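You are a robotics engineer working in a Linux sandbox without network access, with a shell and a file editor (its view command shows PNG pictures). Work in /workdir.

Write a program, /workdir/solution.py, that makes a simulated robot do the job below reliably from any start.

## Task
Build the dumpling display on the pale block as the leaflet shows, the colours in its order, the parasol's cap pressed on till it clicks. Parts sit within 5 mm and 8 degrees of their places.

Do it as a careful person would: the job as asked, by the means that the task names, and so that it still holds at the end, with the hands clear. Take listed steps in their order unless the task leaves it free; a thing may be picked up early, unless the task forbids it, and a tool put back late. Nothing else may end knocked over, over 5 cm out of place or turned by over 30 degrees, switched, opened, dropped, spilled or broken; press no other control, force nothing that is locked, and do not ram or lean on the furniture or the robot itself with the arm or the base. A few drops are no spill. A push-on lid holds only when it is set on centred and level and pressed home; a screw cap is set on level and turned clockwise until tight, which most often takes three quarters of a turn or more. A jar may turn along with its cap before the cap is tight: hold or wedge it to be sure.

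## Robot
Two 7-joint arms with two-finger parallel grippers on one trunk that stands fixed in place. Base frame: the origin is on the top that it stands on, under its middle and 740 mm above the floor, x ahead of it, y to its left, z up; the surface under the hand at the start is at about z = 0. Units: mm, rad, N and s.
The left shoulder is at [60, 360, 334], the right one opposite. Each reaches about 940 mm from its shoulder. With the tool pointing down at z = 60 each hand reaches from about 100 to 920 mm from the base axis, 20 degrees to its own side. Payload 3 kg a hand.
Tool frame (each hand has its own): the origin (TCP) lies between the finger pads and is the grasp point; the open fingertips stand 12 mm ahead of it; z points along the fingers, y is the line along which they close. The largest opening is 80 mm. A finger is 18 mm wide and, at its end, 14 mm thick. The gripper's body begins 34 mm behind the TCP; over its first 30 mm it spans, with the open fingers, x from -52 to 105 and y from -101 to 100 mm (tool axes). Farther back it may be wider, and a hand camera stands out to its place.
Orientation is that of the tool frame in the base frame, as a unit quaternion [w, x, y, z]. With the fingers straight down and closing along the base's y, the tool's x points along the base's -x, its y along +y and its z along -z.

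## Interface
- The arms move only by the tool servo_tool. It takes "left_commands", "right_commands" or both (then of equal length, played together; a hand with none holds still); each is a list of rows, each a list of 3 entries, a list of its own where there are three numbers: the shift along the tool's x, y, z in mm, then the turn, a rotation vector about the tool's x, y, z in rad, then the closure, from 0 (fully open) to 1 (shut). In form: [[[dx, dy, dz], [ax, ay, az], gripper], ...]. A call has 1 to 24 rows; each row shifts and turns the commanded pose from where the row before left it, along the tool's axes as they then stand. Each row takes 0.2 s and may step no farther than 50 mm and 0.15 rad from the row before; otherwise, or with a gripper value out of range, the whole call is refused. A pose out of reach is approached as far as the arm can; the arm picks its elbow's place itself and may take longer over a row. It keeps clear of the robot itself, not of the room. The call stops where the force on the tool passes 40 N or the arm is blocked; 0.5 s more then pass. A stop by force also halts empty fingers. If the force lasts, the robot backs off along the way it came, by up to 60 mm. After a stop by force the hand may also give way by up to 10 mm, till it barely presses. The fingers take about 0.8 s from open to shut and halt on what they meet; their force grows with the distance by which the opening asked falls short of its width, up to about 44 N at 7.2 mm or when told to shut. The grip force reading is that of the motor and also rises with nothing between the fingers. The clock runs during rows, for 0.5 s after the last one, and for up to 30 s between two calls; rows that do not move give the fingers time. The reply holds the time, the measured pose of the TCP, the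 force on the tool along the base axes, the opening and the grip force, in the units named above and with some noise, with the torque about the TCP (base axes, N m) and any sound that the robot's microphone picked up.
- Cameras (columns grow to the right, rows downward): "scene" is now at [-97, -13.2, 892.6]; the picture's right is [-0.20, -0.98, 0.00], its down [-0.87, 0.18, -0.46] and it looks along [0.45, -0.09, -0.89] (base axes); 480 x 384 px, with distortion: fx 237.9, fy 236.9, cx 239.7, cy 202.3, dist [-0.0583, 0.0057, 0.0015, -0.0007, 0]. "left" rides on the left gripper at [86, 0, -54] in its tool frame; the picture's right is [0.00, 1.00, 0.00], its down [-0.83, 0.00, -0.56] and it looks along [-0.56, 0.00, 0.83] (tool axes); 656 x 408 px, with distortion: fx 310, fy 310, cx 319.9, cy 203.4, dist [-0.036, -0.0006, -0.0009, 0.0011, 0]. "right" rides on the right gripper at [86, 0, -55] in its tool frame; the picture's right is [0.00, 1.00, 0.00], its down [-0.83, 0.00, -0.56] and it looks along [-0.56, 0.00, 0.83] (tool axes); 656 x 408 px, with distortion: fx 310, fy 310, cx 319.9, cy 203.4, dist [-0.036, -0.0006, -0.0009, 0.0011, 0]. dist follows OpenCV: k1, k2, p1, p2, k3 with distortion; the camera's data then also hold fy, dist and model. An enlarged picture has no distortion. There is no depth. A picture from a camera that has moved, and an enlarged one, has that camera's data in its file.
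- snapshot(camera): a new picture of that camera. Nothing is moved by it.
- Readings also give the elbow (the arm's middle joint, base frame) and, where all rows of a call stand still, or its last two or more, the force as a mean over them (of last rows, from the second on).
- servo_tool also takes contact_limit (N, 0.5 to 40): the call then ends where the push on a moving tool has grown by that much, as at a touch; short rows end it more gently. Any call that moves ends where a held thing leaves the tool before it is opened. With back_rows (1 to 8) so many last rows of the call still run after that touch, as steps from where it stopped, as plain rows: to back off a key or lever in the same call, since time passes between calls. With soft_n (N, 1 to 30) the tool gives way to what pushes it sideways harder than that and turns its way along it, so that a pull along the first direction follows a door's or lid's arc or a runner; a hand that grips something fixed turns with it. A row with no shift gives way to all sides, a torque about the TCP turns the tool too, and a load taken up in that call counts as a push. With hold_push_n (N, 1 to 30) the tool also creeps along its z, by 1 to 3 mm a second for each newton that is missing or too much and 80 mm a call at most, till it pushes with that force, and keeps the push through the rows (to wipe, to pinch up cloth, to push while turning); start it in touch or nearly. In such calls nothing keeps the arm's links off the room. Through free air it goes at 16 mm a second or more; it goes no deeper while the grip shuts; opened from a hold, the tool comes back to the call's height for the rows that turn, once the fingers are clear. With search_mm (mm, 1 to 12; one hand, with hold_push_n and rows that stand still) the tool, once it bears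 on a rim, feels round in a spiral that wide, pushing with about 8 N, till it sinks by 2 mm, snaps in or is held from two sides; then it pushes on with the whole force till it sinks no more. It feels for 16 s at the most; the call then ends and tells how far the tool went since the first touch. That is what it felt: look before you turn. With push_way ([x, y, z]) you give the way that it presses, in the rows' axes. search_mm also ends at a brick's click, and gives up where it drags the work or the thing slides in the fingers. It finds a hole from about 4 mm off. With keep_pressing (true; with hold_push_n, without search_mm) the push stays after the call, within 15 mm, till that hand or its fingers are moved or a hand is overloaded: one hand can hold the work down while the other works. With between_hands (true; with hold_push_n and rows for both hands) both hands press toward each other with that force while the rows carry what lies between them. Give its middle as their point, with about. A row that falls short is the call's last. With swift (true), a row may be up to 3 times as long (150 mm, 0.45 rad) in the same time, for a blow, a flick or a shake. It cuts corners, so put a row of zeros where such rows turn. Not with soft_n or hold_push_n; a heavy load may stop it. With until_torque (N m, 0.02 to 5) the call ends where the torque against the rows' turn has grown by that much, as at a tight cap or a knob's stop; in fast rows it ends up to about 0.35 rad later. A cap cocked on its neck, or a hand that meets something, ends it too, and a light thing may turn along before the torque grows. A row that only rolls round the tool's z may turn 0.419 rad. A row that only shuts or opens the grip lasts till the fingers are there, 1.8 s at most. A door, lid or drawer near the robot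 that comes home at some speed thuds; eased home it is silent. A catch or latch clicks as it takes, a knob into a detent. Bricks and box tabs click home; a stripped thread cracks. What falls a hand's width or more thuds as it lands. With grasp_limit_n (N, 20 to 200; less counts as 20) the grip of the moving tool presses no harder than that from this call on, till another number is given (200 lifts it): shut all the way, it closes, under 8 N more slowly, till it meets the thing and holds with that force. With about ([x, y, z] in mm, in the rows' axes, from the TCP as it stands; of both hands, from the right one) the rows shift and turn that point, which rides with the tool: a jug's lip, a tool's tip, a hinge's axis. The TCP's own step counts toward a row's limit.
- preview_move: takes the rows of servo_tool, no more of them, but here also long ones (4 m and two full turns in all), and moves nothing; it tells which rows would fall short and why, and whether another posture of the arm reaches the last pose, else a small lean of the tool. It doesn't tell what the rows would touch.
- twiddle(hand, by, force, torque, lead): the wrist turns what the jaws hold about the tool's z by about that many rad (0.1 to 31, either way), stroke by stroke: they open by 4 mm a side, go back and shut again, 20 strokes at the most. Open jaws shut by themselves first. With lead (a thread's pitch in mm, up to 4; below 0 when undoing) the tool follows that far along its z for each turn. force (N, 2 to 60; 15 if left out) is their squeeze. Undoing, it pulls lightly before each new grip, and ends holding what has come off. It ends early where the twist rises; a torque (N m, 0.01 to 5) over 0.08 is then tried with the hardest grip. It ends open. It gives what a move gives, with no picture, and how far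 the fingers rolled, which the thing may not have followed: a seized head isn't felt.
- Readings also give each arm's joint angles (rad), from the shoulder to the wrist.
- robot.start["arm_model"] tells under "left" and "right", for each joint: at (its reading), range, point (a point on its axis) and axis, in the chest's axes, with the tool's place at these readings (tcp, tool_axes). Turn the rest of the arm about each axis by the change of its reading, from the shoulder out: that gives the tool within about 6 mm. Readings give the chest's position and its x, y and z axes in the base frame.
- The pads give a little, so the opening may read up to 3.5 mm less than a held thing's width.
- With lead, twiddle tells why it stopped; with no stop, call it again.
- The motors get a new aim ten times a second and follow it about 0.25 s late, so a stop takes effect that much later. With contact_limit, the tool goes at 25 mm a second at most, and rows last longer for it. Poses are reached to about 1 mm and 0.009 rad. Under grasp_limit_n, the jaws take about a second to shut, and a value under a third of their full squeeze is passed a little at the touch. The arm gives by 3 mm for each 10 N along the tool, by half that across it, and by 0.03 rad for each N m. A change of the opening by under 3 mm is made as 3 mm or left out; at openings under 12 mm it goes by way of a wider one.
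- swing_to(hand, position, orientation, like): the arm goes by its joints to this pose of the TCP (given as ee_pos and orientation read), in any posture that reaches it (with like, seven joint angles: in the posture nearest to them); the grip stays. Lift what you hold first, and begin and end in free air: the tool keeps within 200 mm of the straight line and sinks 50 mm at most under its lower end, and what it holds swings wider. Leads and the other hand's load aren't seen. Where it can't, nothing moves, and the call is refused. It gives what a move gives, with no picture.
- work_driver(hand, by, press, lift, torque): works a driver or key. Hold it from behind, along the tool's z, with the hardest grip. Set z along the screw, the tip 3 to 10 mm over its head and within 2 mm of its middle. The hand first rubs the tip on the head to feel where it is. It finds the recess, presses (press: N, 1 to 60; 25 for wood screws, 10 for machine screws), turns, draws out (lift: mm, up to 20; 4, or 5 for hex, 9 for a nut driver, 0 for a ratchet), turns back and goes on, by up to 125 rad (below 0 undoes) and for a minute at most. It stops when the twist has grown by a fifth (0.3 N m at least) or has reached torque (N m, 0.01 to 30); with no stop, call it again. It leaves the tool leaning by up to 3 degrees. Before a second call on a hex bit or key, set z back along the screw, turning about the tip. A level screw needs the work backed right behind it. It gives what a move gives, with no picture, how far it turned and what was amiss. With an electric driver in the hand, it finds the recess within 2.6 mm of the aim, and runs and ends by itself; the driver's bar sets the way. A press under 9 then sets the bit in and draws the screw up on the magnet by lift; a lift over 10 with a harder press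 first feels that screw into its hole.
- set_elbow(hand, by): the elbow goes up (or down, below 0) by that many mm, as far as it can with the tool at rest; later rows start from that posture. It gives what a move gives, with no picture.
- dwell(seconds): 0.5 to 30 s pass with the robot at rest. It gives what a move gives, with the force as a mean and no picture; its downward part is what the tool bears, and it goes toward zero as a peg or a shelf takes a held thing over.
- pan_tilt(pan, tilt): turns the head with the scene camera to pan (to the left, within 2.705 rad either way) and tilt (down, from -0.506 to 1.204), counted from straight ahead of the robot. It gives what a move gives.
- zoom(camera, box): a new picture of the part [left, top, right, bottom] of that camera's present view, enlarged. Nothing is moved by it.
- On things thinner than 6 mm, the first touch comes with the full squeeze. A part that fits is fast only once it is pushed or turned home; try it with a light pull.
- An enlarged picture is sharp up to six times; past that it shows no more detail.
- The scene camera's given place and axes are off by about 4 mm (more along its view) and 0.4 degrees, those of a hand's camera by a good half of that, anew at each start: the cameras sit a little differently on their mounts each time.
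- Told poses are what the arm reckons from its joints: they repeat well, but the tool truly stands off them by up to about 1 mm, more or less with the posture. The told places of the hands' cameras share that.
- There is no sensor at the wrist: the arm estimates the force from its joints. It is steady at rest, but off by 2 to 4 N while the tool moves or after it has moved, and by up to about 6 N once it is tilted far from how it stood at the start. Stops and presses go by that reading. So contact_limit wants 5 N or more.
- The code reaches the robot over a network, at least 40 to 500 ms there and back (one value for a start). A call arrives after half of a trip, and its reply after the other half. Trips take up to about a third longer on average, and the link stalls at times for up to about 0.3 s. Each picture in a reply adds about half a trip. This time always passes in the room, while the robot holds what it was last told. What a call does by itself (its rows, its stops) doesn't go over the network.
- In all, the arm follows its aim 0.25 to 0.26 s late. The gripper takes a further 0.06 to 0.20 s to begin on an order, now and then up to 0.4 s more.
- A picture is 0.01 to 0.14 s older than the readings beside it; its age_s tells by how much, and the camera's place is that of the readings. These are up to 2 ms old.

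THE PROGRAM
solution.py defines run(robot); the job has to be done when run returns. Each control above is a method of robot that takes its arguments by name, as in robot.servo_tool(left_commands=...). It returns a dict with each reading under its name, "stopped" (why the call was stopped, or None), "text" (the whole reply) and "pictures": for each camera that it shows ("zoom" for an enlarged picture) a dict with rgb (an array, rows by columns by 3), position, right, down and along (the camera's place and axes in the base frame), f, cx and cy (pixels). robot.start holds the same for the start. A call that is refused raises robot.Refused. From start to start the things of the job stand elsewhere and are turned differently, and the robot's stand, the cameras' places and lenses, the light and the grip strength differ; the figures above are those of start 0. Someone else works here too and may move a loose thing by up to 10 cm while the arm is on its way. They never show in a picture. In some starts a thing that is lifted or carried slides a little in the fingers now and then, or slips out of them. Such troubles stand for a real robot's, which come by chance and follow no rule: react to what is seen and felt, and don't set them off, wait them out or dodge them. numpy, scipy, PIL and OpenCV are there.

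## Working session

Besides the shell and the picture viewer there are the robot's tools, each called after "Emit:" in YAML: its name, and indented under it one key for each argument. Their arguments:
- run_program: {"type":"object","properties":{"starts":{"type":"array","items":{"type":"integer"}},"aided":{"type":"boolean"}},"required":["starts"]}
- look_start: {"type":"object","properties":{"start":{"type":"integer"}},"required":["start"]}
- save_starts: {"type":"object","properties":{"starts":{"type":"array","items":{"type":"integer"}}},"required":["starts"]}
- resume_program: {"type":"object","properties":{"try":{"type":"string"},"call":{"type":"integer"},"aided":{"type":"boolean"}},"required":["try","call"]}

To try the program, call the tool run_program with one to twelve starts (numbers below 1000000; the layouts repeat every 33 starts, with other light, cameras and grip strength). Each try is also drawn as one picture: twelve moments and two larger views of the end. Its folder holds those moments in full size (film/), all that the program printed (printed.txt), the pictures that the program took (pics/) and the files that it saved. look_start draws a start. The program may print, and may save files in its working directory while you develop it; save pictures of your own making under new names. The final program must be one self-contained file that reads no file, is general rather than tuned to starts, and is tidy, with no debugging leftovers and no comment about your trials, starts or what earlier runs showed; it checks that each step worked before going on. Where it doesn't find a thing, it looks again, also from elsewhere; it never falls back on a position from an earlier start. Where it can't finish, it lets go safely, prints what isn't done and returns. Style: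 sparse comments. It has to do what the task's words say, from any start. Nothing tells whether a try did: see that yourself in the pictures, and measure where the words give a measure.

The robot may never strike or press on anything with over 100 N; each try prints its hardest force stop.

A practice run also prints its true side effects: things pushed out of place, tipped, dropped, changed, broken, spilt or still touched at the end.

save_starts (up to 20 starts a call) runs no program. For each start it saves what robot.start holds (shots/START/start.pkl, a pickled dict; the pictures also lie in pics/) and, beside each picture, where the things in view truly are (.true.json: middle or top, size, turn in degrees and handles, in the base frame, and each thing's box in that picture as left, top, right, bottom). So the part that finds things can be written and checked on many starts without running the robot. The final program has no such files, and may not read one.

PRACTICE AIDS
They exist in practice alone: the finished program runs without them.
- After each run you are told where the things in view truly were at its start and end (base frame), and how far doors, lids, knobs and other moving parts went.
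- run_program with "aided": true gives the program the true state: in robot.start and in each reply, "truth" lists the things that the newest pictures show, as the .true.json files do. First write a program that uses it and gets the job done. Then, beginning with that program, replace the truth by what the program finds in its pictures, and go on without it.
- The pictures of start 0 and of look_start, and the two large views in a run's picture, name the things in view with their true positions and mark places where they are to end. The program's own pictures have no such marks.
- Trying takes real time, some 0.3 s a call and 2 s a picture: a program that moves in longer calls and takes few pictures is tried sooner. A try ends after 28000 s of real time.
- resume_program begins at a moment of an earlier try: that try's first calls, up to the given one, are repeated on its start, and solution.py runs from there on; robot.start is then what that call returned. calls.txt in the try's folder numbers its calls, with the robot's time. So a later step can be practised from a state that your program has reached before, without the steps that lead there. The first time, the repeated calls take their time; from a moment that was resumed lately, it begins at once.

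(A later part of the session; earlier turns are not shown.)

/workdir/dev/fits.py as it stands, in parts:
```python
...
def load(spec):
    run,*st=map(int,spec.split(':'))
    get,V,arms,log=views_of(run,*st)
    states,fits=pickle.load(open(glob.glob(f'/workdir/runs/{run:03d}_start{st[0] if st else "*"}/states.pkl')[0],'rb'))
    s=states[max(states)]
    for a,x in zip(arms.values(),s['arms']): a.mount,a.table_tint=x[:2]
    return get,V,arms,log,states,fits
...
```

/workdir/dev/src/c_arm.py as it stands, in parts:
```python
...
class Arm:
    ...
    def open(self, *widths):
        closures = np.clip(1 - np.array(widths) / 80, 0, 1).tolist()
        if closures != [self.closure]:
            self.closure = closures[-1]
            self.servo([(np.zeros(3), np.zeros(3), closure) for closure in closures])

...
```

```bash
cd /workdir; sed -n 331,700p dev/src/g_job.py
```

```text
        rough = tightness(routes, opening, solids, self.solids(mates))
        cost, postures = rate(arm, routes, rough, solids, other.outline(other.q))
        for best in np.argsort(cost)[:min(5, np.isfinite(cost).sum())]:
            way = find_way(arm, postures[best], arm.hand(), solids, other.outline(other.q))
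            if way and all(map(arm.swing, way[:-1])) and arm.swing(way[-1], routes[best, -1]):
                return best
        raise Awkward(f"no room for the {arm.side} hand")

    def park(self, arm, lookout=LOOKOUTS[0]):
        x, y, z, lean = lookout
        goal = tool_pose((x, y * np.sign(arm.shoulder[1]), z), 0, lean)
        if not near(arm.pose, goal, 6, 3):
            self.go(arm, goal[None, None], arm.width)
        if arm.parked is None:
            arm.parked = arm.outline(arm.q)

    def taking(self, part, T, grasp):
        """Routes to a part at the pose T, one for each of its turns."""
        goals = T @ part.turns @ grasp.tool
        return np.stack([grasp.withdrawn(goals, distance) for distance in (0, HOVER / 2, HOVER)], 1)

    def entry(self, part, base, seat):
        """Where the part is let go, and how far above that it is clear of its base."""
        T = base.pose @ seat if base else seat
        if part.shape is DUMPLING and base:
            T = base.pose @ shift(z=max(seat[2, 3] + 1, LET_GO))
        return T, base.shape.length - (inv(base.pose) @ T)[2, 3] if base else 0

    def giving(self, part, base, seat, tool):
        """Routes to a seat, one for each turn of the part."""
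        T, depth = self.entry(part, base, seat)
        goals = T @ part.turns @ tool
        routes = pose(np.outer([0, .5, 1], Z * (depth + 26))) @ goals[:, None]
        if part is self.canopy and base:  # it hovers aside, or it would hide the pole
            across = goals[:, :3, 0]
            aside = pose(unit(across * [1, 1, 0]) * -(56 + 33 * across[:, 2:]))
            routes = np.concatenate([routes, aside[:, None] @ routes[:, -1:]], 1)
        return routes

    def leg(self, part, grasp, routes, solids):
        """How crowded the hand is along these routes at best, and a function for the further cost with an arm."""
        key = grasp, routes.tobytes(), np.round([T for T, _ in solids], 1).tobytes()
        if key not in self.legs:
            rough = tightness(routes, grasp.opening, solids, self.solids([part]))
            self.legs[key] = rough.min(), functools.cache(
                lambda arm: rate(arm, routes, rough - rough.min(), solids, self.other(arm).parked)[0].min())
        return self.legs[key]

    def choose(self, part, T, base=None, seat=None):
        """The cost, arm and grasp of the best way to bring a part from the pose T to a seat, or just to lift it."""
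        best = np.inf, None, None
        solids = self.solids([part])
        own = [(T @ piece, half) for piece, half in part.shape.solids]
        arms = sorted(self.arms, key=lambda arm: norm(spot(T) - arm.shoulder))
        options = [(grasp.bias + 3 * k + sum(1.5 + 5 * (g is grasp) for a, g in part.failed if a is arm), arm, grasp)
                   for k, arm in enumerate(arms) for grasp in part.kind.grasps if not (base and grasp.askew)]
        for cost, arm, grasp in sorted(options, key=lambda option: option[0]):
            if cost > best[0] - 2:
                break
            legs = [self.leg(part, grasp, self.taking(part, T, grasp), solids + own)]
            if seat is not None and cost + legs[0][0] < best[0]:
                legs.append(self.leg(part, grasp, self.giving(part, base, seat, grasp.tool), solids))
            cost += sum(crowded for crowded, _ in legs)
            for _, strain in legs:
                cost += strain(arm) if cost < best[0] - 1 else np.inf
            if cost < best[0]:
                best = cost, arm, grasp
        return best

    # ---- handling parts

    def check_hold(self, arm):
        if arm.width < arm.grasp.width / 2:
            part, arm.held = arm.held, None
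            raise Trouble(f"the {part.name} slipped out")

    def approach(self, arm, part, grasp):
        """Hovers over a part and measures; gives its pose, turned as it is to be gripped."""
        arm.open(grasp.opening)
        for _ in range(3):
            planned = part.pose
            turn = part.turns[self.go(arm, self.taking(part, planned, grasp), grasp.opening, [part])]
            around = deck_around(planned) if part.base else apply(planned, Z * 10) + ring(22, 0)
            view = self.look(arm, np.vstack([*part.hulls(), around]))
            if part is self.cap and not part.base and self.turn_about(view, part):
                raise Awkward("the cap points the other way")
            self.refit(view, part, spot(planned))
            if part.shape is DUMPLING and is_other_colour(view, part.kind, part.pose):
                raise Trouble(f"this is no {part.name}")
            if near(planned @ turn @ grasp.tool, part.pose @ turn @ grasp.tool, 7, 8):
                break
        return part.pose @ turn

    def grip(self, arm, part, grasp):
        T = self.approach(arm, part, grasp)
        goal = shift(z=-grasp.sink) @ T @ grasp.tool
        touched = arm.slide(*[grasp.withdrawn(goal, left) for left in (HOVER - 12, 4, 2, 0)], step=7, contact_limit=9)
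        short = norm(spot(arm.pose) - spot(goal)) > 3.5
        if not short:
            arm.open(0)
        if not -3 < arm.width - grasp.width < 1.5:
            arm.open(grasp.opening)
            arm.slide(grasp.withdrawn(goal, HOVER))
            part.offered = False
            raise (Awkward if short and not touched else Trouble)(f"the fingers did not get the {part.name}")
        arm.held, arm.grasp, arm.in_hand = part, grasp, inv(arm.pose) @ T
        part.base = part.seat = None
        arm.heard_click = False

    def take(self, arm, part, grasp):
        self.grip(arm, part, grasp)
        arm.slide(*[grasp.withdrawn(arm.pose, distance) for distance in (6, 14, 28, HOVER)])
        self.check_hold(arm)

    def aim(self, arm, base, seat):
        """Hovers over a seat and measures; gives the tool's pose for letting go and the way up from there."""
        part = arm.held
        for _ in range(3):
            routes = self.giving(part, base, seat, inv(arm.in_hand))
            self.check_hold(arm)
            best = self.go(arm, routes, arm.grasp.opening)
            self.check_hold(arm)
            T, depth = self.entry(part, base, seat)
            self.refit_held(arm)
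            if base:
                arm.read(self.robot.dwell(seconds=.5))  # the arm creeps a little after a move
                view = self.look(arm, np.vstack([deck_around(T), *(base.hulls() if base in self.parts else ())]))
                self.refit(view, base, spot(T))
            T, depth = self.entry(part, base, seat)
            goal = T @ part.turns[best] @ inv(arm.in_hand)
            if near(goal, routes[best, 0], 8, 5):
                break
        return goal, T[:3, 2] if base else Z, depth

    def give(self, arm, base, seat):
        part = arm.held
        for attempt in range(7):
            goal, up, depth = self.aim(arm, base, seat)
            turn = 2.4 * attempt
            goal = shift(*np.array([np.cos(turn), np.sin(turn)]) * .3 * max(0, attempt - 1)) @ goal
            arm.settle(pose(up * (depth + 6)) @ goal, spot(arm.in_hand), .8 if part.shape is DUMPLING else .3)
            self.check_hold(arm)
            part.offered |= base is part.home[0]
            seated = not (part.shape is DUMPLING and base)
            arm.slide(pose(up * -3 * seated) @ goal, step=3 if seated else 5, contact_limit=8)
            self.check_hold(arm)
            if not base or (spot(arm.pose) - spot(goal)) @ up < max(depth / 3, 4):
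                break
            arm.slide(pose(up * (depth + 26)) @ goal)
        else:
            raise Trouble(f"the {part.name} does not go in")
        self.release(arm, base, seat, max(depth + 26, HOVER))

    def press_cap(self, arm):
        for force in 20, 32:
            if not arm.heard_click:
                arm.slide(pose(self.pole.pose[:3, 2] * -16) @ arm.pose, step=1.5, contact_limit=force)
        self.clicked = arm.heard_click

    def tops_off(self, part, base):
        return base in self.parts and part is [rider for rider in self.parts if rider.home[0] is base][-1]

    def straighten(self, arm, base):
        """Sticks and pole can lean in the block; the last part on them serves to stand them up.

        A loaded stick doesn't balance, so it is rocked over to rest just past upright on a wall of its slot.
        """
        home = spot(arm.held.place)
        across = base.place[:3, 1] * np.sign((spot(arm.pose @ arm.in_hand) - home) @ base.place[:3, 1])
        upright = base.place @ inv(base.pose) @ arm.pose
        for offset in (3.5, -1.8) if base.kind is STICKS else (0,):
            miss = (home + across * offset - spot(upright @ arm.in_hand)) * [1, 1, 0]
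            arm.slide(pose(miss) @ upright, step=2, contact_limit=8)
        base.base, base.seat = base.home

    def release(self, arm, base, seat, rise):
        part = arm.held
        if part is self.cap and base and not self.clicked:
            self.press_cap(arm)
        if self.tops_off(part, base):
            self.straighten(arm, base)
        arm.let_go()
        part.base, part.seat = base, seat
        arm.slide(pose((base.pose[:3, 2] if base else Z) * rise) @ arm.pose)

    def confirm(self, arm, part):
        """Checks that a part sits where it was put, and tells how far it is beside its place in the display."""
        around = deck_around(part.pose) if part.base else spot(part.pose) + ring(20, 0)
        view = self.look(arm, np.vstack([*part.hulls(), around]))
        if part.base:
            with contextlib.suppress(Trouble):
                self.refit(view, part.base, spot(part.pose))
        T, support = self.fit(view, part)
        if support < SURE or norm(spot(T) - spot(part.pose)) > 5 or angle(T[:3, 2], part.pose[:3, 2]) > 6:
            raise Trouble(f"the {part.name} is not seen in its place")
        if part.base in self.fixtures:
            part.pose = T
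        middle = Z * part.shape.length / 2
        return norm((apply(T, middle) - apply(part.place, middle))[:2])

    def finish(self, arm, part, grasp):
        """Confirms a part, and takes hold of it again while its stack leans or the cap has not clicked."""
        base, seat = part.base, part.seat
        for attempt in range(4):
            viewer = arm
            if part is self.cap and base:  # from the side, the pole's lean doesn't show well
                self.park(arm)
                viewer = min(self.arms, key=lambda arm: norm(spot(arm.pose) - spot(part.pose)))
            leaning = self.confirm(viewer, part) > 3.4 and self.tops_off(part, base)
            loose = part is self.cap and base and not self.clicked
            if attempt == 3 or not (leaning or loose):
                break
            self.grip(arm, part, grasp)
            self.release(arm, base, seat, HOVER)
        if loose:
            raise Trouble("the cap did not click")

    def move(self, part, base, seat):
        _, arm, grasp = self.choose(part, part.pose, base, seat)
        self.legs.clear()
        origin = part.base, part.seat
        try:
            if not arm:
                raise Trouble(f"there is no way to bring the {part.name} to its place")
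            self.park(self.other(arm))
            if base and part.base is base:
                self.approach(arm, part, grasp)
            else:
                self.take(arm, part, grasp)
                self.give(arm, base, seat)
            self.finish(arm, part, grasp)
        except Trouble as trouble:
            part.failed.append((arm, grasp))
            if arm and arm.held:
                self.put_back(arm, *origin)
            if not isinstance(trouble, Awkward):
                part.base = part.seat = None
            raise

    def put_back(self, arm, base, seat):
        with contextlib.suppress(Trouble):
            self.give(arm, base, seat)
        for _ in range(3):
            with contextlib.suppress(Trouble):
                self.set_down(arm)
        if arm.held:
            raise Hopeless(f"the {arm.held.name} can't be put down")

    def free_places(self, count):
        """Places on the bare table, the roomiest first."""
        places = self.ground(40)
        places = places[(places[:, 0] > 180) & (np.abs(places[:, 1]) < 480) & (places[:, 2] == 0)]
        space = sum(clearance(np.c_[places + Z * 20, np.full(len(places), radius)][:, None], self.solids()[1:])
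                    for radius in (30, 60, 90))
        merits = space - norm(places - [350, 0, 0], axis=1) / 20
        return places[peaks(merits - merits.min(), places, 90, count)]

    def set_down(self, arm):
        if not arm.held:
            return
        level = pose(-apply(arm.pose, spot(arm.in_hand))) @ arm.pose
        lowest = min(apply(level @ arm.in_hand, np.vstack(arm.held.shape.corners))[:, 2].min(),
                     carry(level, hand_spheres(arm.width))[:, 2].min() - 10)
        goals = (pose(self.free_places(8) - Z * lowest)[:, None] @ turns(30) @ level).reshape(-1, 4, 4)
        best = self.go(arm, pose(np.outer([0, 1], Z * 26)) @ goals[:, None], arm.grasp.opening)
        self.give(arm, None, goals[best] @ arm.in_hand)

    @contextlib.contextmanager
    def supposing(self, parts):
        """For planning: as if these parts were at home."""
        before = [(part.base, part.seat) for part in parts]
        for part in parts:
            part.base, part.seat = part.home
        yield
        for part, place in zip(parts, before):
            part.base, part.seat = place

    def onward(self, part, T):
        """The cost of bringing a loose part home from the pose T, and the seat to head for: home, or else its slot."""
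        seats = [part.home, part.slot] if part.slot else [part.home]
        return min(((self.choose(part, T, *seat)[0] + 3 * k, seat) for k, seat in enumerate(seats)), key=lambda way: way[0])

    def restage(self, part):
        """Lays a part elsewhere if that is easier than bringing it home from where it lies, when its turn comes."""
        earlier = [other for other in self.parts[:self.parts.index(part)] if not other.done]
        easy = 2 * EASY if part.slot else EASY
        with self.supposing(earlier):
            direct = self.onward(part, part.pose)[0]
            if direct < easy + 3:
                return
            later = self.choose(part, part.pose)[0]
        now = self.choose(part, part.pose)[0]
        if now >= direct - 5 or earlier and now >= later - 3:
            return
        rests = part.kind.rests
        for place in self.free_places(5):
            stages = [pose(place) @ rest for rest in rests[::1 + len(rests) // 13]]
            with self.supposing(earlier):
                costs = [self.onward(part, stage)[0] for stage in stages]
            handy = [stages[i] for i in np.argsort(costs)[:6] if costs[i] < easy]
            efforts = [self.choose(part, part.pose, None, stage)[0] for stage in handy]
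            if handy and min(efforts) < min(now + easy + 2, direct - 3):
                return self.move(part, None, handy[np.argmin(efforts)])

    def look_ahead(self):
        """Moves canopy and cap while there is still room to get at them."""
        for part in self.canopy, self.cap:
            if part.base is None and part.seat is not None:
                try:
                    self.restage(part)
                except Trouble as trouble:
                    print(f"{part.name}: {trouble}")

    def swap_for_easier(self, part):
        """Of loose parts that are alike, one that is hard to get at waits till its neighbours are gone."""
        twins = [twin for twin in self.parts if twin.kind is part.kind and twin.base is None and twin.seat is not None]
        if len(twins) > 1 and self.choose(part, part.pose, *part.home)[0] > EASY:
            twin = min(twins, key=lambda twin: self.choose(twin, twin.pose, *part.home)[0])
            part.seat, part.failed, twin.seat, twin.failed = twin.seat, twin.failed, part.seat, part.failed

    def install(self, part):
        for _ in range(8):
            try:
                if part.seat is None:
                    self.survey([part])
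                if part.seat is None:
                    raise Hopeless(f"the {part.name} is not to be found")
                if part.base is None:
                    self.swap_for_easier(part)
                    self.restage(part)
                    if part.slot and self.onward(part, part.pose)[1] is part.slot:
                        self.move(part, *part.slot)
                self.move(part, *part.home)
                part.done = True
                return
            except Trouble as trouble:
                print(f"{part.name}: {trouble}")
        raise Hopeless(f"the {part.name} could not be put in its place")

    def leave(self):
        for arm in self.arms:
            with contextlib.suppress(Trouble):
                self.set_down(arm)
                self.park(arm)


def run(robot):
    job = Job(robot)
    try:
        job.get_bearings()
        for _, parts in itertools.groupby(job.parts, lambda part: part.shape):
            job.look_ahead()
            for part in parts:
                job.install(part)
    except (Trouble, Hopeless, robot.Refused) as trouble:
        print(f"Stopped: {trouble}. Not done:", ", ".join(part.name for part in job.parts if not part.done))
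    job.leave()
```

```bash
cd /workdir; cat dev/tr.sh; dev/tr.sh 039_start53 | head -70; ls runs/039_start53; cat runs/039_start53/calls.txt | sed -n 105,205p | cut -c1-150
```

```text
grep -v -e '  found [gbwyp][rhei]' /workdir/runs/$1*/trace.txt | sed 's/np.float64//g; s/np.int64//g; s/array//g; s/  */ /g; s/ dumpling//' | cut -c1-150
10 10s fixtures block [362.1 1.2 -90.1] leaflet [549.5 -5.6 0.1] tray [321.7 345.5 -79.6] rack [ 441.1 -339.9 -118. ] ((749.4658029074908), (596))
27 40s SURVEY 14
33 47s fixtures block [360.2 4.6 -90.2] leaflet [550. -4.7 0.2] tray [323.7 341.3 -79.6] rack [ 440.2 -339.5 -117.2] ((749.4658029074908), (596))
47 47s found canopy (([ 208. , -227.7, 0. ]), ([0., 0., 1.]))
48 47s found cap (([ 274.6, -121.8, 8. ]), ([-1. , -0.2, 0. ]))
48 47s mounts [-1.2 2.2 1.8 -0. -0.1 0.1] [ 0.5 0.7 -1.3 0. 0. -0. ] block [360.2 4.6 -0.1 -0. -0. -90.2]
48 47s INSTALL 0 stick
48 47s take stick right [ 0. 0. 128. -127.3 127.3 0. ] at [ 443.2 -267.9 10. ]
51 89s fit rack 0.75 d [1.3 1.2 0.1] [0. 0. 0.3]
51 89s fit stick 0.90 d [-0.2 -0. -0. ] [-0.6 -0.9 -0. ]
52 92s slide 9 off [-0.1 -0.3 -0.6] F [0.4, 0.5, -0.1] w 24.0 
53 93s took w 3.1 inhand [ -0.2 0.2 127.5 -127. 127.4 -0.1]
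54 95s give stick block
56 98s held d [ 0.4 0.2 -0.1] [ 0.2 -0.2 -0.1]
58 99s fit block 0.87 d [0.3 1. 0.3] [0. 0. 0.1]
62 105s settled [0.2 0.1 0.4]
63 108s slide 8 STOP off [-0. -0.1 2.9] F [0.2, 0.3, 0.9] w 3.1 
66 111s fit block 0.89 d [-0.2 -0.7 0.1] [ 0. 0. -0.1]
66 111s fit stick 0.82 d [0.2 0.1 0. ] [-0.3 1. 0. ]
66 111s beside 1.6 base [0. 0.]
66 111s INSTALL 1 stick
66 111s take stick right [ 0. 0. 128. -127.3 127.3 0. ] at [ 423.7 -306.9 10.1]
68 114s fit rack 0.75 d [-0.3 0.1 -0.2] [0. 0. 0.2]
68 114s fit stick 0.89 d [ 0.2 -0. -0. ] [-0.6 -1. -0. ]
69 117s slide 9 off [-0.1 0.1 0.5] F [-0.1, 0.5, 0.6] w 24.2 
70 118s took w 3.1 inhand [ -0.1 0.1 128.6 127.6 -126.9 0.1]
71 120s give stick block
73 122s held d [-0.1 0.3 -0.4] [ 0.3 -0.3 0.1]
75 124s fit block 0.94 d [0.1 0.7 0.2] [0. 0. 0.1]
76 125s settled [ 0. -0.2 0.3]
77 128s slide 8 STOP off [-0.1 0.3 2.6] F [-1.1, 0.9, 0.8] w 3.1 
80 131s fit block 0.87 d [-0.1 -0.2 0.1] [ 0. 0. -0.1]
80 131s fit stick 0.73 d [-0.2 -0.2 0.1] [-0.1 2. 0.3]
80 131s beside 2.3 base [0. 0.]
80 131s INSTALL 2 stick
80 131s take stick right [ 0. 0. 128. -127.3 127.3 0. ] at [ 403.1 -347.1 9.9]
82 134s fit rack 0.75 d [ 0.1 0.2 -0.2] [ 0. 0. -0.1]
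82 134s fit stick 0.90 d [-0.2 -0. -0. ] [-0.5 -0.9 -0. ]
83 138s slide 9 off [-0.4 0.3 -0.1] F [0.1, 0.8, 0.6] w 24.2 
84 139s took w 3.1 inhand [ -0.2 0.9 127.9 127.3 -126.8 0.8]
85 140s give stick block
87 143s held d [ 0. -0.4 -0.5] [ 0.8 -0.3 -0. ]
89 145s fit block 0.89 d [-0.1 0.1 -0.1] [0. 0. 0.1]
93 149s settled [-0.1 -0.2 0.9]
94 152s slide 8 STOP off [0.2 0.5 2.6] F [0.6, 0.5, 1.2] w 3.1 
97 155s fit block 0.80 d [0.2 0.1 0.2] [ 0. 0. -0.]
97 155s fit stick 0.72 d [-0.1 0.3 0.1] [-0.1 1.9 0.1]
97 155s beside 2.4 base [0. 0.]
97 155s INSTALL 3 stick
97 155s take stick right [ 0. 0. 128. 102. -132.9 13.4] at [ 382.9 -387. 9.7]
100 160s fit rack 0.70 d [ 0. -0.2 0. ] [0. 0. 0.2]
100 160s fit stick 0.89 d [-0.3 -0.2 -0. ] [-0.6 -0.8 -0.2]
101 163s slide 9 off [0.2 1.1 0.9] F [0.1, -0.6, 0.0] w 24.2 
102 164s took w 2.9 inhand [ -33.7 -0.8 124.5 -102.4 132.7 -13.4]
103 166s give stick block
105 168s held d [-0.7 -1. -0.6] [ 1.2 -0.1 0.3]
107 170s fit block 0.49 d [ 0.4 -0.2 -0. ] [ 0. 0. -0.1]
111 174s settled [-0.3 0.3 3. ]
112 176s slide 8 STOP off [-0.3 -1. 34.9] F [0.2, -0.5, 1.1] w 2.9 
117 179s held d [3.7 0.4 0.4] [-0.2 1.3 0.1]
119 181s fit block 0.50 d [-0.6 -0.7 0. ] [0. 0. 0.2]
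123 186s settled [-0.9 0.9 15.1]
124 187s slide 8 STOP off [-1.7 -3.4 50. ] F [1.3, -3.5, 4.1] w 2.9 
129 190s held d [0. 0. 0.] [ 0. -0. 0.]
131 193s fit block 0.47 d [0.7 0.7 0. ] [ 0. 0. -0.2]
135 198s settled [ 0.8 0.7 15.2]
136 199s slide 8 STOP off [ 0.5 -3.7 50. ] F [0.5, -3.4, 5.9] w 2.9 
141 202s held d [15.2 2.3 -6.9] [-1.5 6. 2.8]
143 204s fit block 0.49 d [-0.6 -0.1 -0. ] [0. 0. 0.1]
147 207s held d [1.8 0.2 0.1] [-0.2 0.6 -0.1]
calls.txt
film
film.png
log.pkl
pics
printed.txt
solution.py
states.pkl
trace.txt
105 168.2 s zoom
106 169.8 s dwell
107 170.0 s zoom
108 171.3 s servo_tool
109 172.3 s servo_tool
110 173.4 s servo_tool
111 174.4 s servo_tool
112 175.6 s servo_tool
113 176.4 s servo_tool
114 177.4 s swing_to
115 177.6 s zoom
116 179.0 s servo_tool
117 179.1 s zoom
118 181.2 s dwell
119 181.3 s zoom
120 182.9 s servo_tool
121 184.0 s servo_tool
122 185.0 s servo_tool
123 186.0 s servo_tool
124 187.1 s servo_tool
125 187.9 s servo_tool
126 189.0 s swing_to
127 189.2 s zoom
128 190.5 s servo_tool
129 190.6 s zoom
130 192.7 s dwell
131 192.8 s zoom
132 194.4 s servo_tool
133 195.5 s servo_tool
134 196.5 s servo_tool
135 197.5 s servo_tool
136 198.7 s servo_tool
137 199.5 s servo_tool
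138 200.4 s swing_to
139 200.6 s zoom
140 201.8 s servo_tool
141 201.9 s zoom
142 203.9 s dwell
143 204.1 s zoom
144 205.6 s swing_to
145 205.7 s zoom
146 207.0 s servo_tool
147 207.2 s zoom
148 209.2 s dwell
149 209.4 s zoom
150 211.2 s servo_tool
151 212.3 s servo_tool
152 213.3 s servo_tool
153 214.3 s servo_tool
154 215.7 s servo_tool
155 216.6 s servo_tool
156 217.6 s swing_to
157 217.7 s zoom
158 219.2 s servo_tool
159 219.4 s zoom
160 221.3 s dwell
161 221.5 s zoom
162 223.1 s servo_tool
163 224.1 s servo_tool
164 225.2 s servo_tool
165 226.2 s servo_tool
166 227.6 s servo_tool
167 228.4 s servo_tool
168 229.4 s swing_to
169 229.5 s zoom
170 231.0 s servo_tool
171 231.2 s zoom
172 233.2 s dwell
173 233.3 s zoom
174 234.9 s servo_tool
175 235.9 s servo_tool
176 237.0 s servo_tool
177 238.0 s servo_tool
178 239.3 s servo_tool
179 240.2 s servo_tool
180 241.2 s swing_to
181 241.3 s zoom
182 242.7 s servo_tool
183 242.8 s zoom
184 244.8 s dwell
185 244.9 s zoom
186 250.5 s swing_to
187 250.7 s zoom
188 252.1 s servo_tool
189 252.2 s zoom
190 254.2 s dwell
191 254.4 s zoom
192 256.1 s servo_tool
193 257.2 s servo_tool
194 258.2 s servo_tool
195 259.2 s servo_tool
196 261.1 s servo_tool
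197 262.1 s servo_tool
198 267.2 s swing_to
199 268.4 s swing_to
200 273.1 s swing_to
201 274.8 s swing_to
202 276.0 s swing_to
203 280.4 s swing_to
204 280.6 s snapshot
205 280.8 s snapshot
```

```bash
cd /workdir; dev/tr.sh 039_start53 | sed -n 70,110p; cat dev/fits.py; cat dev/st.py; cat dev/tail.py | head -150
```

```text
147 207s held d [1.8 0.2 0.1] [-0.2 0.6 -0.1]
149 209s fit block 0.49 d [ 0.1 0.3 -0. ] [ 0. 0. -0.]
150 211s slide None STOP off [ 3.4 0.5 30.2] F [0.6, -3.0, 5.0] w 2.9 
153 214s settled [-0.2 -0.2 31.7]
154 216s slide 8 STOP off [-1.3 -3.8 60.9] F [1.6, -2.4, 3.2] w 2.9 
159 219s held d [2.8 0.1 0.4] [-0. 0.8 -0.1]
161 221s fit block 0.48 d [ 0.3 0. -0. ] [ 0. 0. -0.1]
162 223s slide None STOP off [ 3.9 1.2 30. ] F [0.2, -3.8, 5.4] w 2.9 
165 226s settled [-0.6 0.1 28.9]
166 228s slide 8 STOP off [-1.1 -4.1 59.9] F [0.6, -0.4, 1.1] w 2.9 
171 231s held d [2.4 0.1 0.4] [-0.1 0.7 -0. ]
173 233s fit block 0.51 d [-0.2 -0.4 -0. ] [0. 0. 0.]
174 235s slide None STOP off [ 4.9 2.3 30.1] F [2.5, -3.3, 5.6] w 2.9 
177 238s settled [-0.3 -0.2 28.8]
178 239s slide 8 STOP off [-0.3 -3.9 59.1] F [2.0, -2.4, 0.3] w 2.9 
183 243s held d [ 1.2 -0.3 -0.7] [-2.4 -1.7 22.1]
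185 245s fit block 0.46 d [-0.2 0.4 -0. ] [0. 0. 0.1]
189 252s held d [0. 0. 0.] [0. 0. 0.]
191 254s fit block 0.55 d [-2.3 -1.1 -0. ] [ 0. 0. -0.1]
192 256s slide None STOP off [ 0.5 2.5 28.3] F [-1.5, 0.2, 5.0] w 2.4 
195 259s settled [ 0.2 -0. 30. ]
196 261s slide 8 STOP off [ -1.3 -11.7 51.7] F [-0.5, -0.6, 1.0] w 2.4 
197 262s !! give the stick does not go in
197 262s give stick rack
197 262s !! give no room for the right hand
199 268s !! swing the right arm was stopped on its way
202 276s give stick None
202 276s !! give the stick slipped out
202 276s SURVEY 1
206 280s fixtures block [357.9 4.5 -90.1] leaflet [608.8 243.2 -11.9] tray [322. 361. -72.7] rack [454.4 -99.5 -49.9] ((749.4658029074908), (596))
208 280s fit stick 0.21 d [ 0.8 1.6 -0. ] [-0.8 -0.3 -0.1]
208 280s fit stick 0.28 d [-1.1 -2. -0.1] [ 1.9 -0.4 0.1]
210 280s fit stick 0.30 d [ 1.5 0.5 -0. ] [-0.3 0.5 0.4]
210 280s fit stick 0.28 d [ 1. -0.7 -0. ] [ 0.1 -0.8 0.1]
224 280s found stick (([328.8, 261. , 2. ]), ([ 1. , 0.3, -0. ]))
238 280s found canopy (([ 208.1, -228.3, 0. ]), ([0., 0., 1.]))
239 280s found cap (([ 274.7, -122.6, 8. ]), ([-1. , -0.2, 0. ]))
239 280s SURVEY 1
242 280s fixtures block [357.9 4.5 -90.1] leaflet [608.3 243.8 -11.6] tray [322. 361. -72.7] rack [454.3 -99.5 -49.9] ((749.4658029074908), (596))
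244 280s fit stick 0.23 d [ 0.1 1.1 -0. ] [-0.1 -0.4 -0.1]
244 280s fit stick 0.28 d [-0.3 -2.7 -0.1] [ 2.1 -0.2 -0. ]
# python3 - RUN[:START] CALL[:k] ... : draws the fits made on these calls
import sys; sys.path.insert(0,'/workdir')
from dev.lib import *
def load(spec):
    run,*st=map(int,spec.split(':'))
    get,V,arms,log=views_of(run,*st)
    states,fits=pickle.load(open(glob.glob(f'/workdir/runs/{run:03d}_start{st[0] if st else "*"}/states.pkl')[0],'rb'))
    s=states[max(states)]
    for a,x in zip(arms.values(),s['arms']): a.mount,a.table_tint=x[:2]
    return get,V,arms,log,states,fits
SH=dict(stick=STICK,sign=SIGN,pole=POLE,canopy=CANOPY,cap=CAP,**FIXTURES)
def tile(ims,w=3,out='/tmp/o.png'):
    ims=ims+[ims[0]*0]*(-len(ims)%w); cv2.imwrite(out,np.vstack([np.hstack(ims[i:i+w]) for i in range(0,len(ims),w)]))
if __name__=='__main__':
    get,V,arms,log,states,fits=load(sys.argv[1]); ims=[]; b0=min(states) if min(states)>100 else 0
    for c in map(int,sys.argv[2:]):
        v=get(c-b0); F=[f for f in fits if f[0]==c]
        if len(F)>4:
            print(c,[(round(f[4],2),f[3][:3,2].round(1).tolist()) for f in F]); F=[max(F,key=lambda f:f[4])]
        im=show(v,[(SH.get(n,DUMPLING),T) for _,n,T0,T,s in F],k=1)
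        im=cv2.resize(im,(656,408)); cv2.putText(im,f'{c} '+' '.join(f'{n[:6]} {s:.2f}' for _,n,_,_,s in F),(5,20),0,.6,(255,255,0),2); ims.append(im)
    tile(ims,2 if len(ims)<=4 else 3)
import sys; sys.path.insert(0,'/workdir')
from dev.fits import *
def job_at(spec,key,call=None):
    run,*st=map(int,spec.split(':'))
    d=glob.glob(f'/workdir/runs/{run:03d}_start{st[0] if st else "*"}')[0]
    s0,log=pickle.load(open(d+'/log.pkl','rb'))[:2]; states,fits=pickle.load(open(d+'/states.pkl','rb'))
    j=Job(Rb(s0)); s=states[key]; T=j.fixtures+j.parts
    for t,(b,seat,done) in zip(T,s['things']): t.base,t.seat,t.done=None if b is None else T[b],seat,done
    for a,x in zip(j.arms,s['arms']): a.mount,a.table_tint,a.parked,a.closure=x
    j.walls,j.room=s['walls'],s['room']
    r=[l[2] for l in log[:call or key] if isinstance(l[2],dict) and 'left_ee_pos' in l[2]][-1]
    for a in j.arms: a.read(r)
    return j

RESUME = None
SURVEY = False
import os
DROPS, SEED = {}, 0
np.set_printoptions(precision=1, suppress=True, linewidth=200)
def six(T): return np.r_[spot(T), np.degrees(rotvec_of(T))]
_run = run
def run(robot):
    r = Rec(robot); out = open('trace.txt', 'w'); states = {}; fits = []
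    base0 = 0
    if RESUME:
        folder, base0 = RESUME
        s0 = pickle.load(open(f'/workdir/runs/{folder}/log.pkl', 'rb'))[0]
        r.start = dict(s0, **{k: v for k, v in robot.start.items() if k != 'pictures'})
    def now():
        for l in r.log[::-1]:
            if isinstance(l[2], dict) and 't' in l[2]: return l[2]['t']
        return 0
    def say(*a): print(len(r.log) + base0, f'{now():.0f}s', *a, file=out, flush=True)
    def wrap(cls, name, before=None, after=None):
        f = getattr(cls, name)
        def g(*a, **k):
            c = before(*a, **k) if before else None
            try: v = f(*a, **k)
            except Trouble as e:
                say('  !!', name, e); raise
            if after: after(c, v, *a, **k)
            return v
        setattr(cls, name, g)
    def fit_after(c, v, j, view, thing, *a, **k):
        fits.append((len(r.log) + base0, thing.name, c, v[0], v[1]))
        if not quiet: say('   fit', thing.name, f'{v[1]:.2f}', 'd', spot(v[0]) - spot(c), np.degrees(rotvec_of(v[0] @ inv(c))))
    quiet = []
    wrap(Job, 'fit', lambda j, v, t, *a, **k: t.pose, fit_after)
    wrap(Job, 'find_loose', lambda *a: quiet.append(1), lambda c, v, j, vs, ps: (quiet.clear(), [say('  found', p.name, None if p.seat is None else (spot(p.pose), p.pose[:3, 2])) for p in ps]))
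    wrap(Job, 'find_fixtures', None, lambda c, v, j, vs: say(' fixtures', *[f'{t.name} {None if t.seat is None else six(t.pose)[[0, 1, 5]]}' for t in j.fixtures], j.walls))
    def held_after(c, v, j, a):
        fits.append((len(r.log) + base0, a.held.name, a.pose @ c, a.pose @ a.in_hand, -1))
        say('   held', 'd', spot(a.in_hand) - spot(c), np.degrees(rotvec_of(a.in_hand @ inv(c))))
    wrap(Job, 'refit_held', lambda j, a: a.in_hand, held_after)
    def save_state(j, *a):
        T = j.fixtures + j.parts
        states[len(r.log) + base0] = dict(things=[(None if t.base is None else T.index(t.base), t.seat, getattr(t, 'done', 0)) for t in T],
            arms=[(a.mount, a.table_tint, a.parked, a.closure) for a in j.arms], walls=j.walls, room=j.room)
    wrap(Job, 'install', lambda j, p: (save_state(j), say('INSTALL', j.parts.index(p), p.name)))
    wrap(Job, 'look_ahead', save_state)
    wrap(Job, 'grip', lambda j, a, p, g: say(' take', p.name, a.side, six(g.tool), 'at', spot(p.pose)), lambda c, v, j, a, p, g: say(' took w', a.width, 'inhand', six(a.in_hand)))
    wrap(Job, 'give', lambda j, a, b, s: say(' give', a.held.name, b and b.name))
    wrap(Job, 'confirm', None, lambda c, v, j, a, p: say('   beside', round(v, 1), 'base', None if p.base is None else (inv(j.block.pose) @ p.base.pose)[:2, 2] * 57.3))
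    wrap(Job, 'survey', lambda j, n: say('SURVEY', len(n)))
    wrap(Job, 'get_bearings', None, lambda c, v, j: say('mounts', *[a.mount * [1, 1, 1, 57, 57, 57] for a in j.arms], 'block', six(j.block.pose)))
    wrap(Arm, 'settle', None, lambda c, v, a, g, p, w: say('   settled', apply(a.pose, p) - apply(g, p)))
    def slide_after(c, v, a, *g, **k):
        if 'contact_limit' in k or v: say('   slide', k.get('contact_limit'), 'STOP' if v else '', 'off', spot(a.pose) - spot(g[-1]), 'F', r.log[-1][2][a.side + '_contact_force'], 'w', a.width, r.log[-1][2].get('heard', ''))
    wrap(Arm, 'slide', None, slide_after)
    wrap(Arm, 'swing', None, lambda c, v, a, q, *g: v or say('   refused', a.side, np.round(q * 10), spot(a.tcp(q))))
    if RESUME:
        _install = Job.install; Job.install = lambda j, p: p.done or _install(j, p)
        def get_bearings(j):
            s = pickle.load(open(f'/workdir/runs/{folder}/states.pkl', 'rb'))[0][base0]; T = j.fixtures + j.parts
            for t, (b, seat, done) in zip(T, s['things']): t.base, t.seat, t.done = None if b is None else T[b], seat, done
            for a, x in zip(j.arms, s['arms']): a.mount, a.table_tint, a.parked, a.closure = x
            j.walls, j.room = s['walls'], s['room']
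        Job.get_bearings = get_bearings
    start = int(os.getcwd().split('start')[-1].split('_')[0])
    if start in DROPS:
        drops, skips = map(list, DROPS[start]); rng = np.random.default_rng(start + SEED); _give = Job.give; _inst = Job.install
        def give(j, arm, base, seat):
            p = arm.held
            if j.parts.index(p) in drops and base is p.home[0]:
                drops.remove(j.parts.index(p)); s = rng.uniform(.15, .8); d = (spot(p.place) - spot(arm.pose @ arm.in_hand)) * [1, 1, 0]
                top = j.giving(p, *p.home, inv(arm.in_hand))[0, -1, 2, 3]
                for extra in (0, 40, 80, 120):
                    try: j.go(arm, (pose(d * s + Z * ((top - arm.pose[2, 3]) * s + extra)) @ arm.pose)[None, None], arm.grasp.opening); break
                    except Trouble: pass
                say('  !! DROP at', spot(arm.pose)); step = arm.pose[:3, :3].T @ (unit(d) * 12 + Z * 4)
                arm.servo([(step, np.zeros(3), 1 - (arm.grasp.width + 6) / 80)] * 3); arm.servo([(np.zeros(3), np.zeros(3), 1.)])
            _give(j, arm, base, seat)
        def inst(j, p):
            if j.parts.index(p) in skips or p.home[0] in j.parts and not p.home[0].done: return
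            try: _inst(j, p)
            except Hopeless as e: say('  !! HOPELESS', e)
        Job.give, Job.install = give, inst
    if SURVEY:
        def halt(j):
            save_state(j); raise Hopeless('survey only')
        Job.look_ahead = halt
    try: _run(r)
    finally:
        for k, l in enumerate(r.log):
            if isinstance(l[2], dict) and 'heard' in l[2]: print('heard', k + 1 + base0, l[2]['heard'])
        r.save(); pickle.dump((states, fits), open('states.pkl', 'wb')); print('robot time', round(now()))
```

View /workdir/runs/039_start53/film.png

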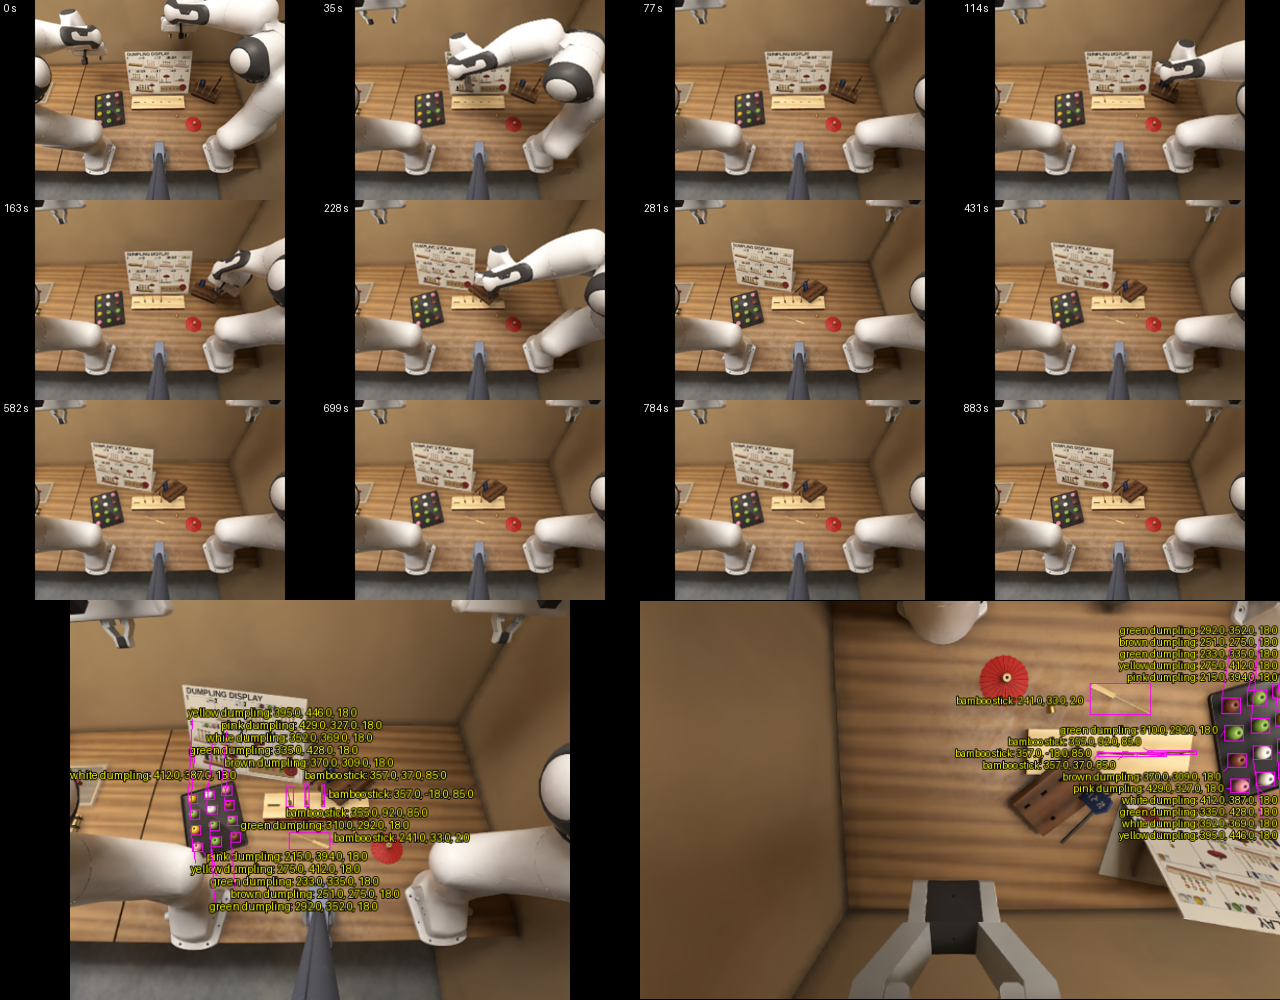

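```bash
cd /workdir; python3 - <<'E'
import pickle,numpy as np
s0,log=pickle.load(open('runs/039_start53/log.pkl','rb'))[:2]
for rng in ((51,58),(68,73),(82,87),(99,109)):
  for i in range(*rng):
    n,k,r,t=log[i-1][:4]
    if isinstance(r,dict) and 'right_ee_pos' in r and n!='zoom':
        print(i,n,len(k.get('right_commands',[])),r['right_ee_pos'],r['right_contact_force'],r['right_wrist_torque'],r['right_gripper_width'],r['stopped'],r.get('heard',''))
  print()
E
python3 - 39:53 100 105 107 115 < dev/fits.py
```

```text
52 servo_tool 10 [439.0, -264.2, 137.4] [0.4, 0.5, -0.1] [-0.03, 0.05, 0.09] 24.0 None 
53 servo_tool 1 [439.0, -264.2, 137.5] [0.4, 0.6, 0.0] [-0.02, 0.03, 0.08] 3.1 None 
54 servo_tool 4 [438.8, -263.4, 193.0] [-0.1, 1.2, -1.2] [-0.06, 0.01, -0.03] 3.1 None 
55 swing_to 0 [361.3, 91.5, 185.2] [-0.6, 0.7, -0.5] [0.06, -0.1, -0.17] 3.1 None 
57 dwell 0 [361.2, 91.5, 185.2] [-0.6, 0.7, -0.5] [0.07, -0.11, -0.16] 3.1 None 

69 servo_tool 10 [418.4, -304.0, 138.3] [-0.1, 0.5, 0.6] [-0.02, 0.05, 0.08] 24.2 None 
70 servo_tool 1 [418.4, -304.0, 138.4] [-0.9, 0.6, 0.4] [0.01, -0.04, 0.08] 3.1 None 
71 servo_tool 4 [418.6, -304.1, 193.6] [-0.2, 0.7, -1.8] [-0.09, -0.1, -0.13] 3.1 None 
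72 swing_to 0 [360.4, 38.2, 186.9] [-1.1, -0.2, -0.3] [0.07, -0.19, -0.03] 3.1 None 

83 servo_tool 10 [397.8, -344.0, 137.5] [0.1, 0.8, 0.6] [0.01, -0.01, 0.08] 24.2 None 
84 servo_tool 1 [398.5, -344.0, 137.5] [0.0, 0.1, 0.9] [0.03, -0.07, 0.07] 3.1 None 
85 servo_tool 4 [398.0, -344.0, 193.1] [0.9, 0.4, -1.1] [0.03, 0.1, -0.09] 3.1 None 
86 swing_to 0 [360.5, -16.0, 186.4] [0.4, 0.8, 0.2] [-0.08, -0.07, 0.0] 3.1 None 

99 swing_to 0 [380.5, -386.1, 192.6] [-0.1, 1.0, 0.7] [-0.19, -0.03, -0.03] 24.2 None 
101 servo_tool 10 [378.4, -383.7, 138.5] [0.1, -0.6, 0.0] [0.01, -0.1, 0.02] 24.2 None 
102 servo_tool 1 [378.4, -383.8, 138.6] [0.2, -1.2, 0.3] [-0.01, -0.03, -0.01] 2.9 None 
103 servo_tool 4 [377.3, -383.8, 193.7] [0.5, 0.9, -4.8] [-0.3, 0.21, -0.13] 3.1 None 
104 swing_to 0 [360.1, -70.2, 187.6] [0.3, -1.1, -4.4] [-0.23, 0.13, -0.07] 3.1 None 
106 dwell 0 [359.9, -70.6, 187.5] [0.8, -1.0, -3.7] [-0.11, 0.02, -0.1] 3.1 None 
108 servo_tool 2 [359.0, -71.9, 170.2] [-3.9, -0.1, 6.7] [0.01, 0.03, -0.07] 2.9 None 
```

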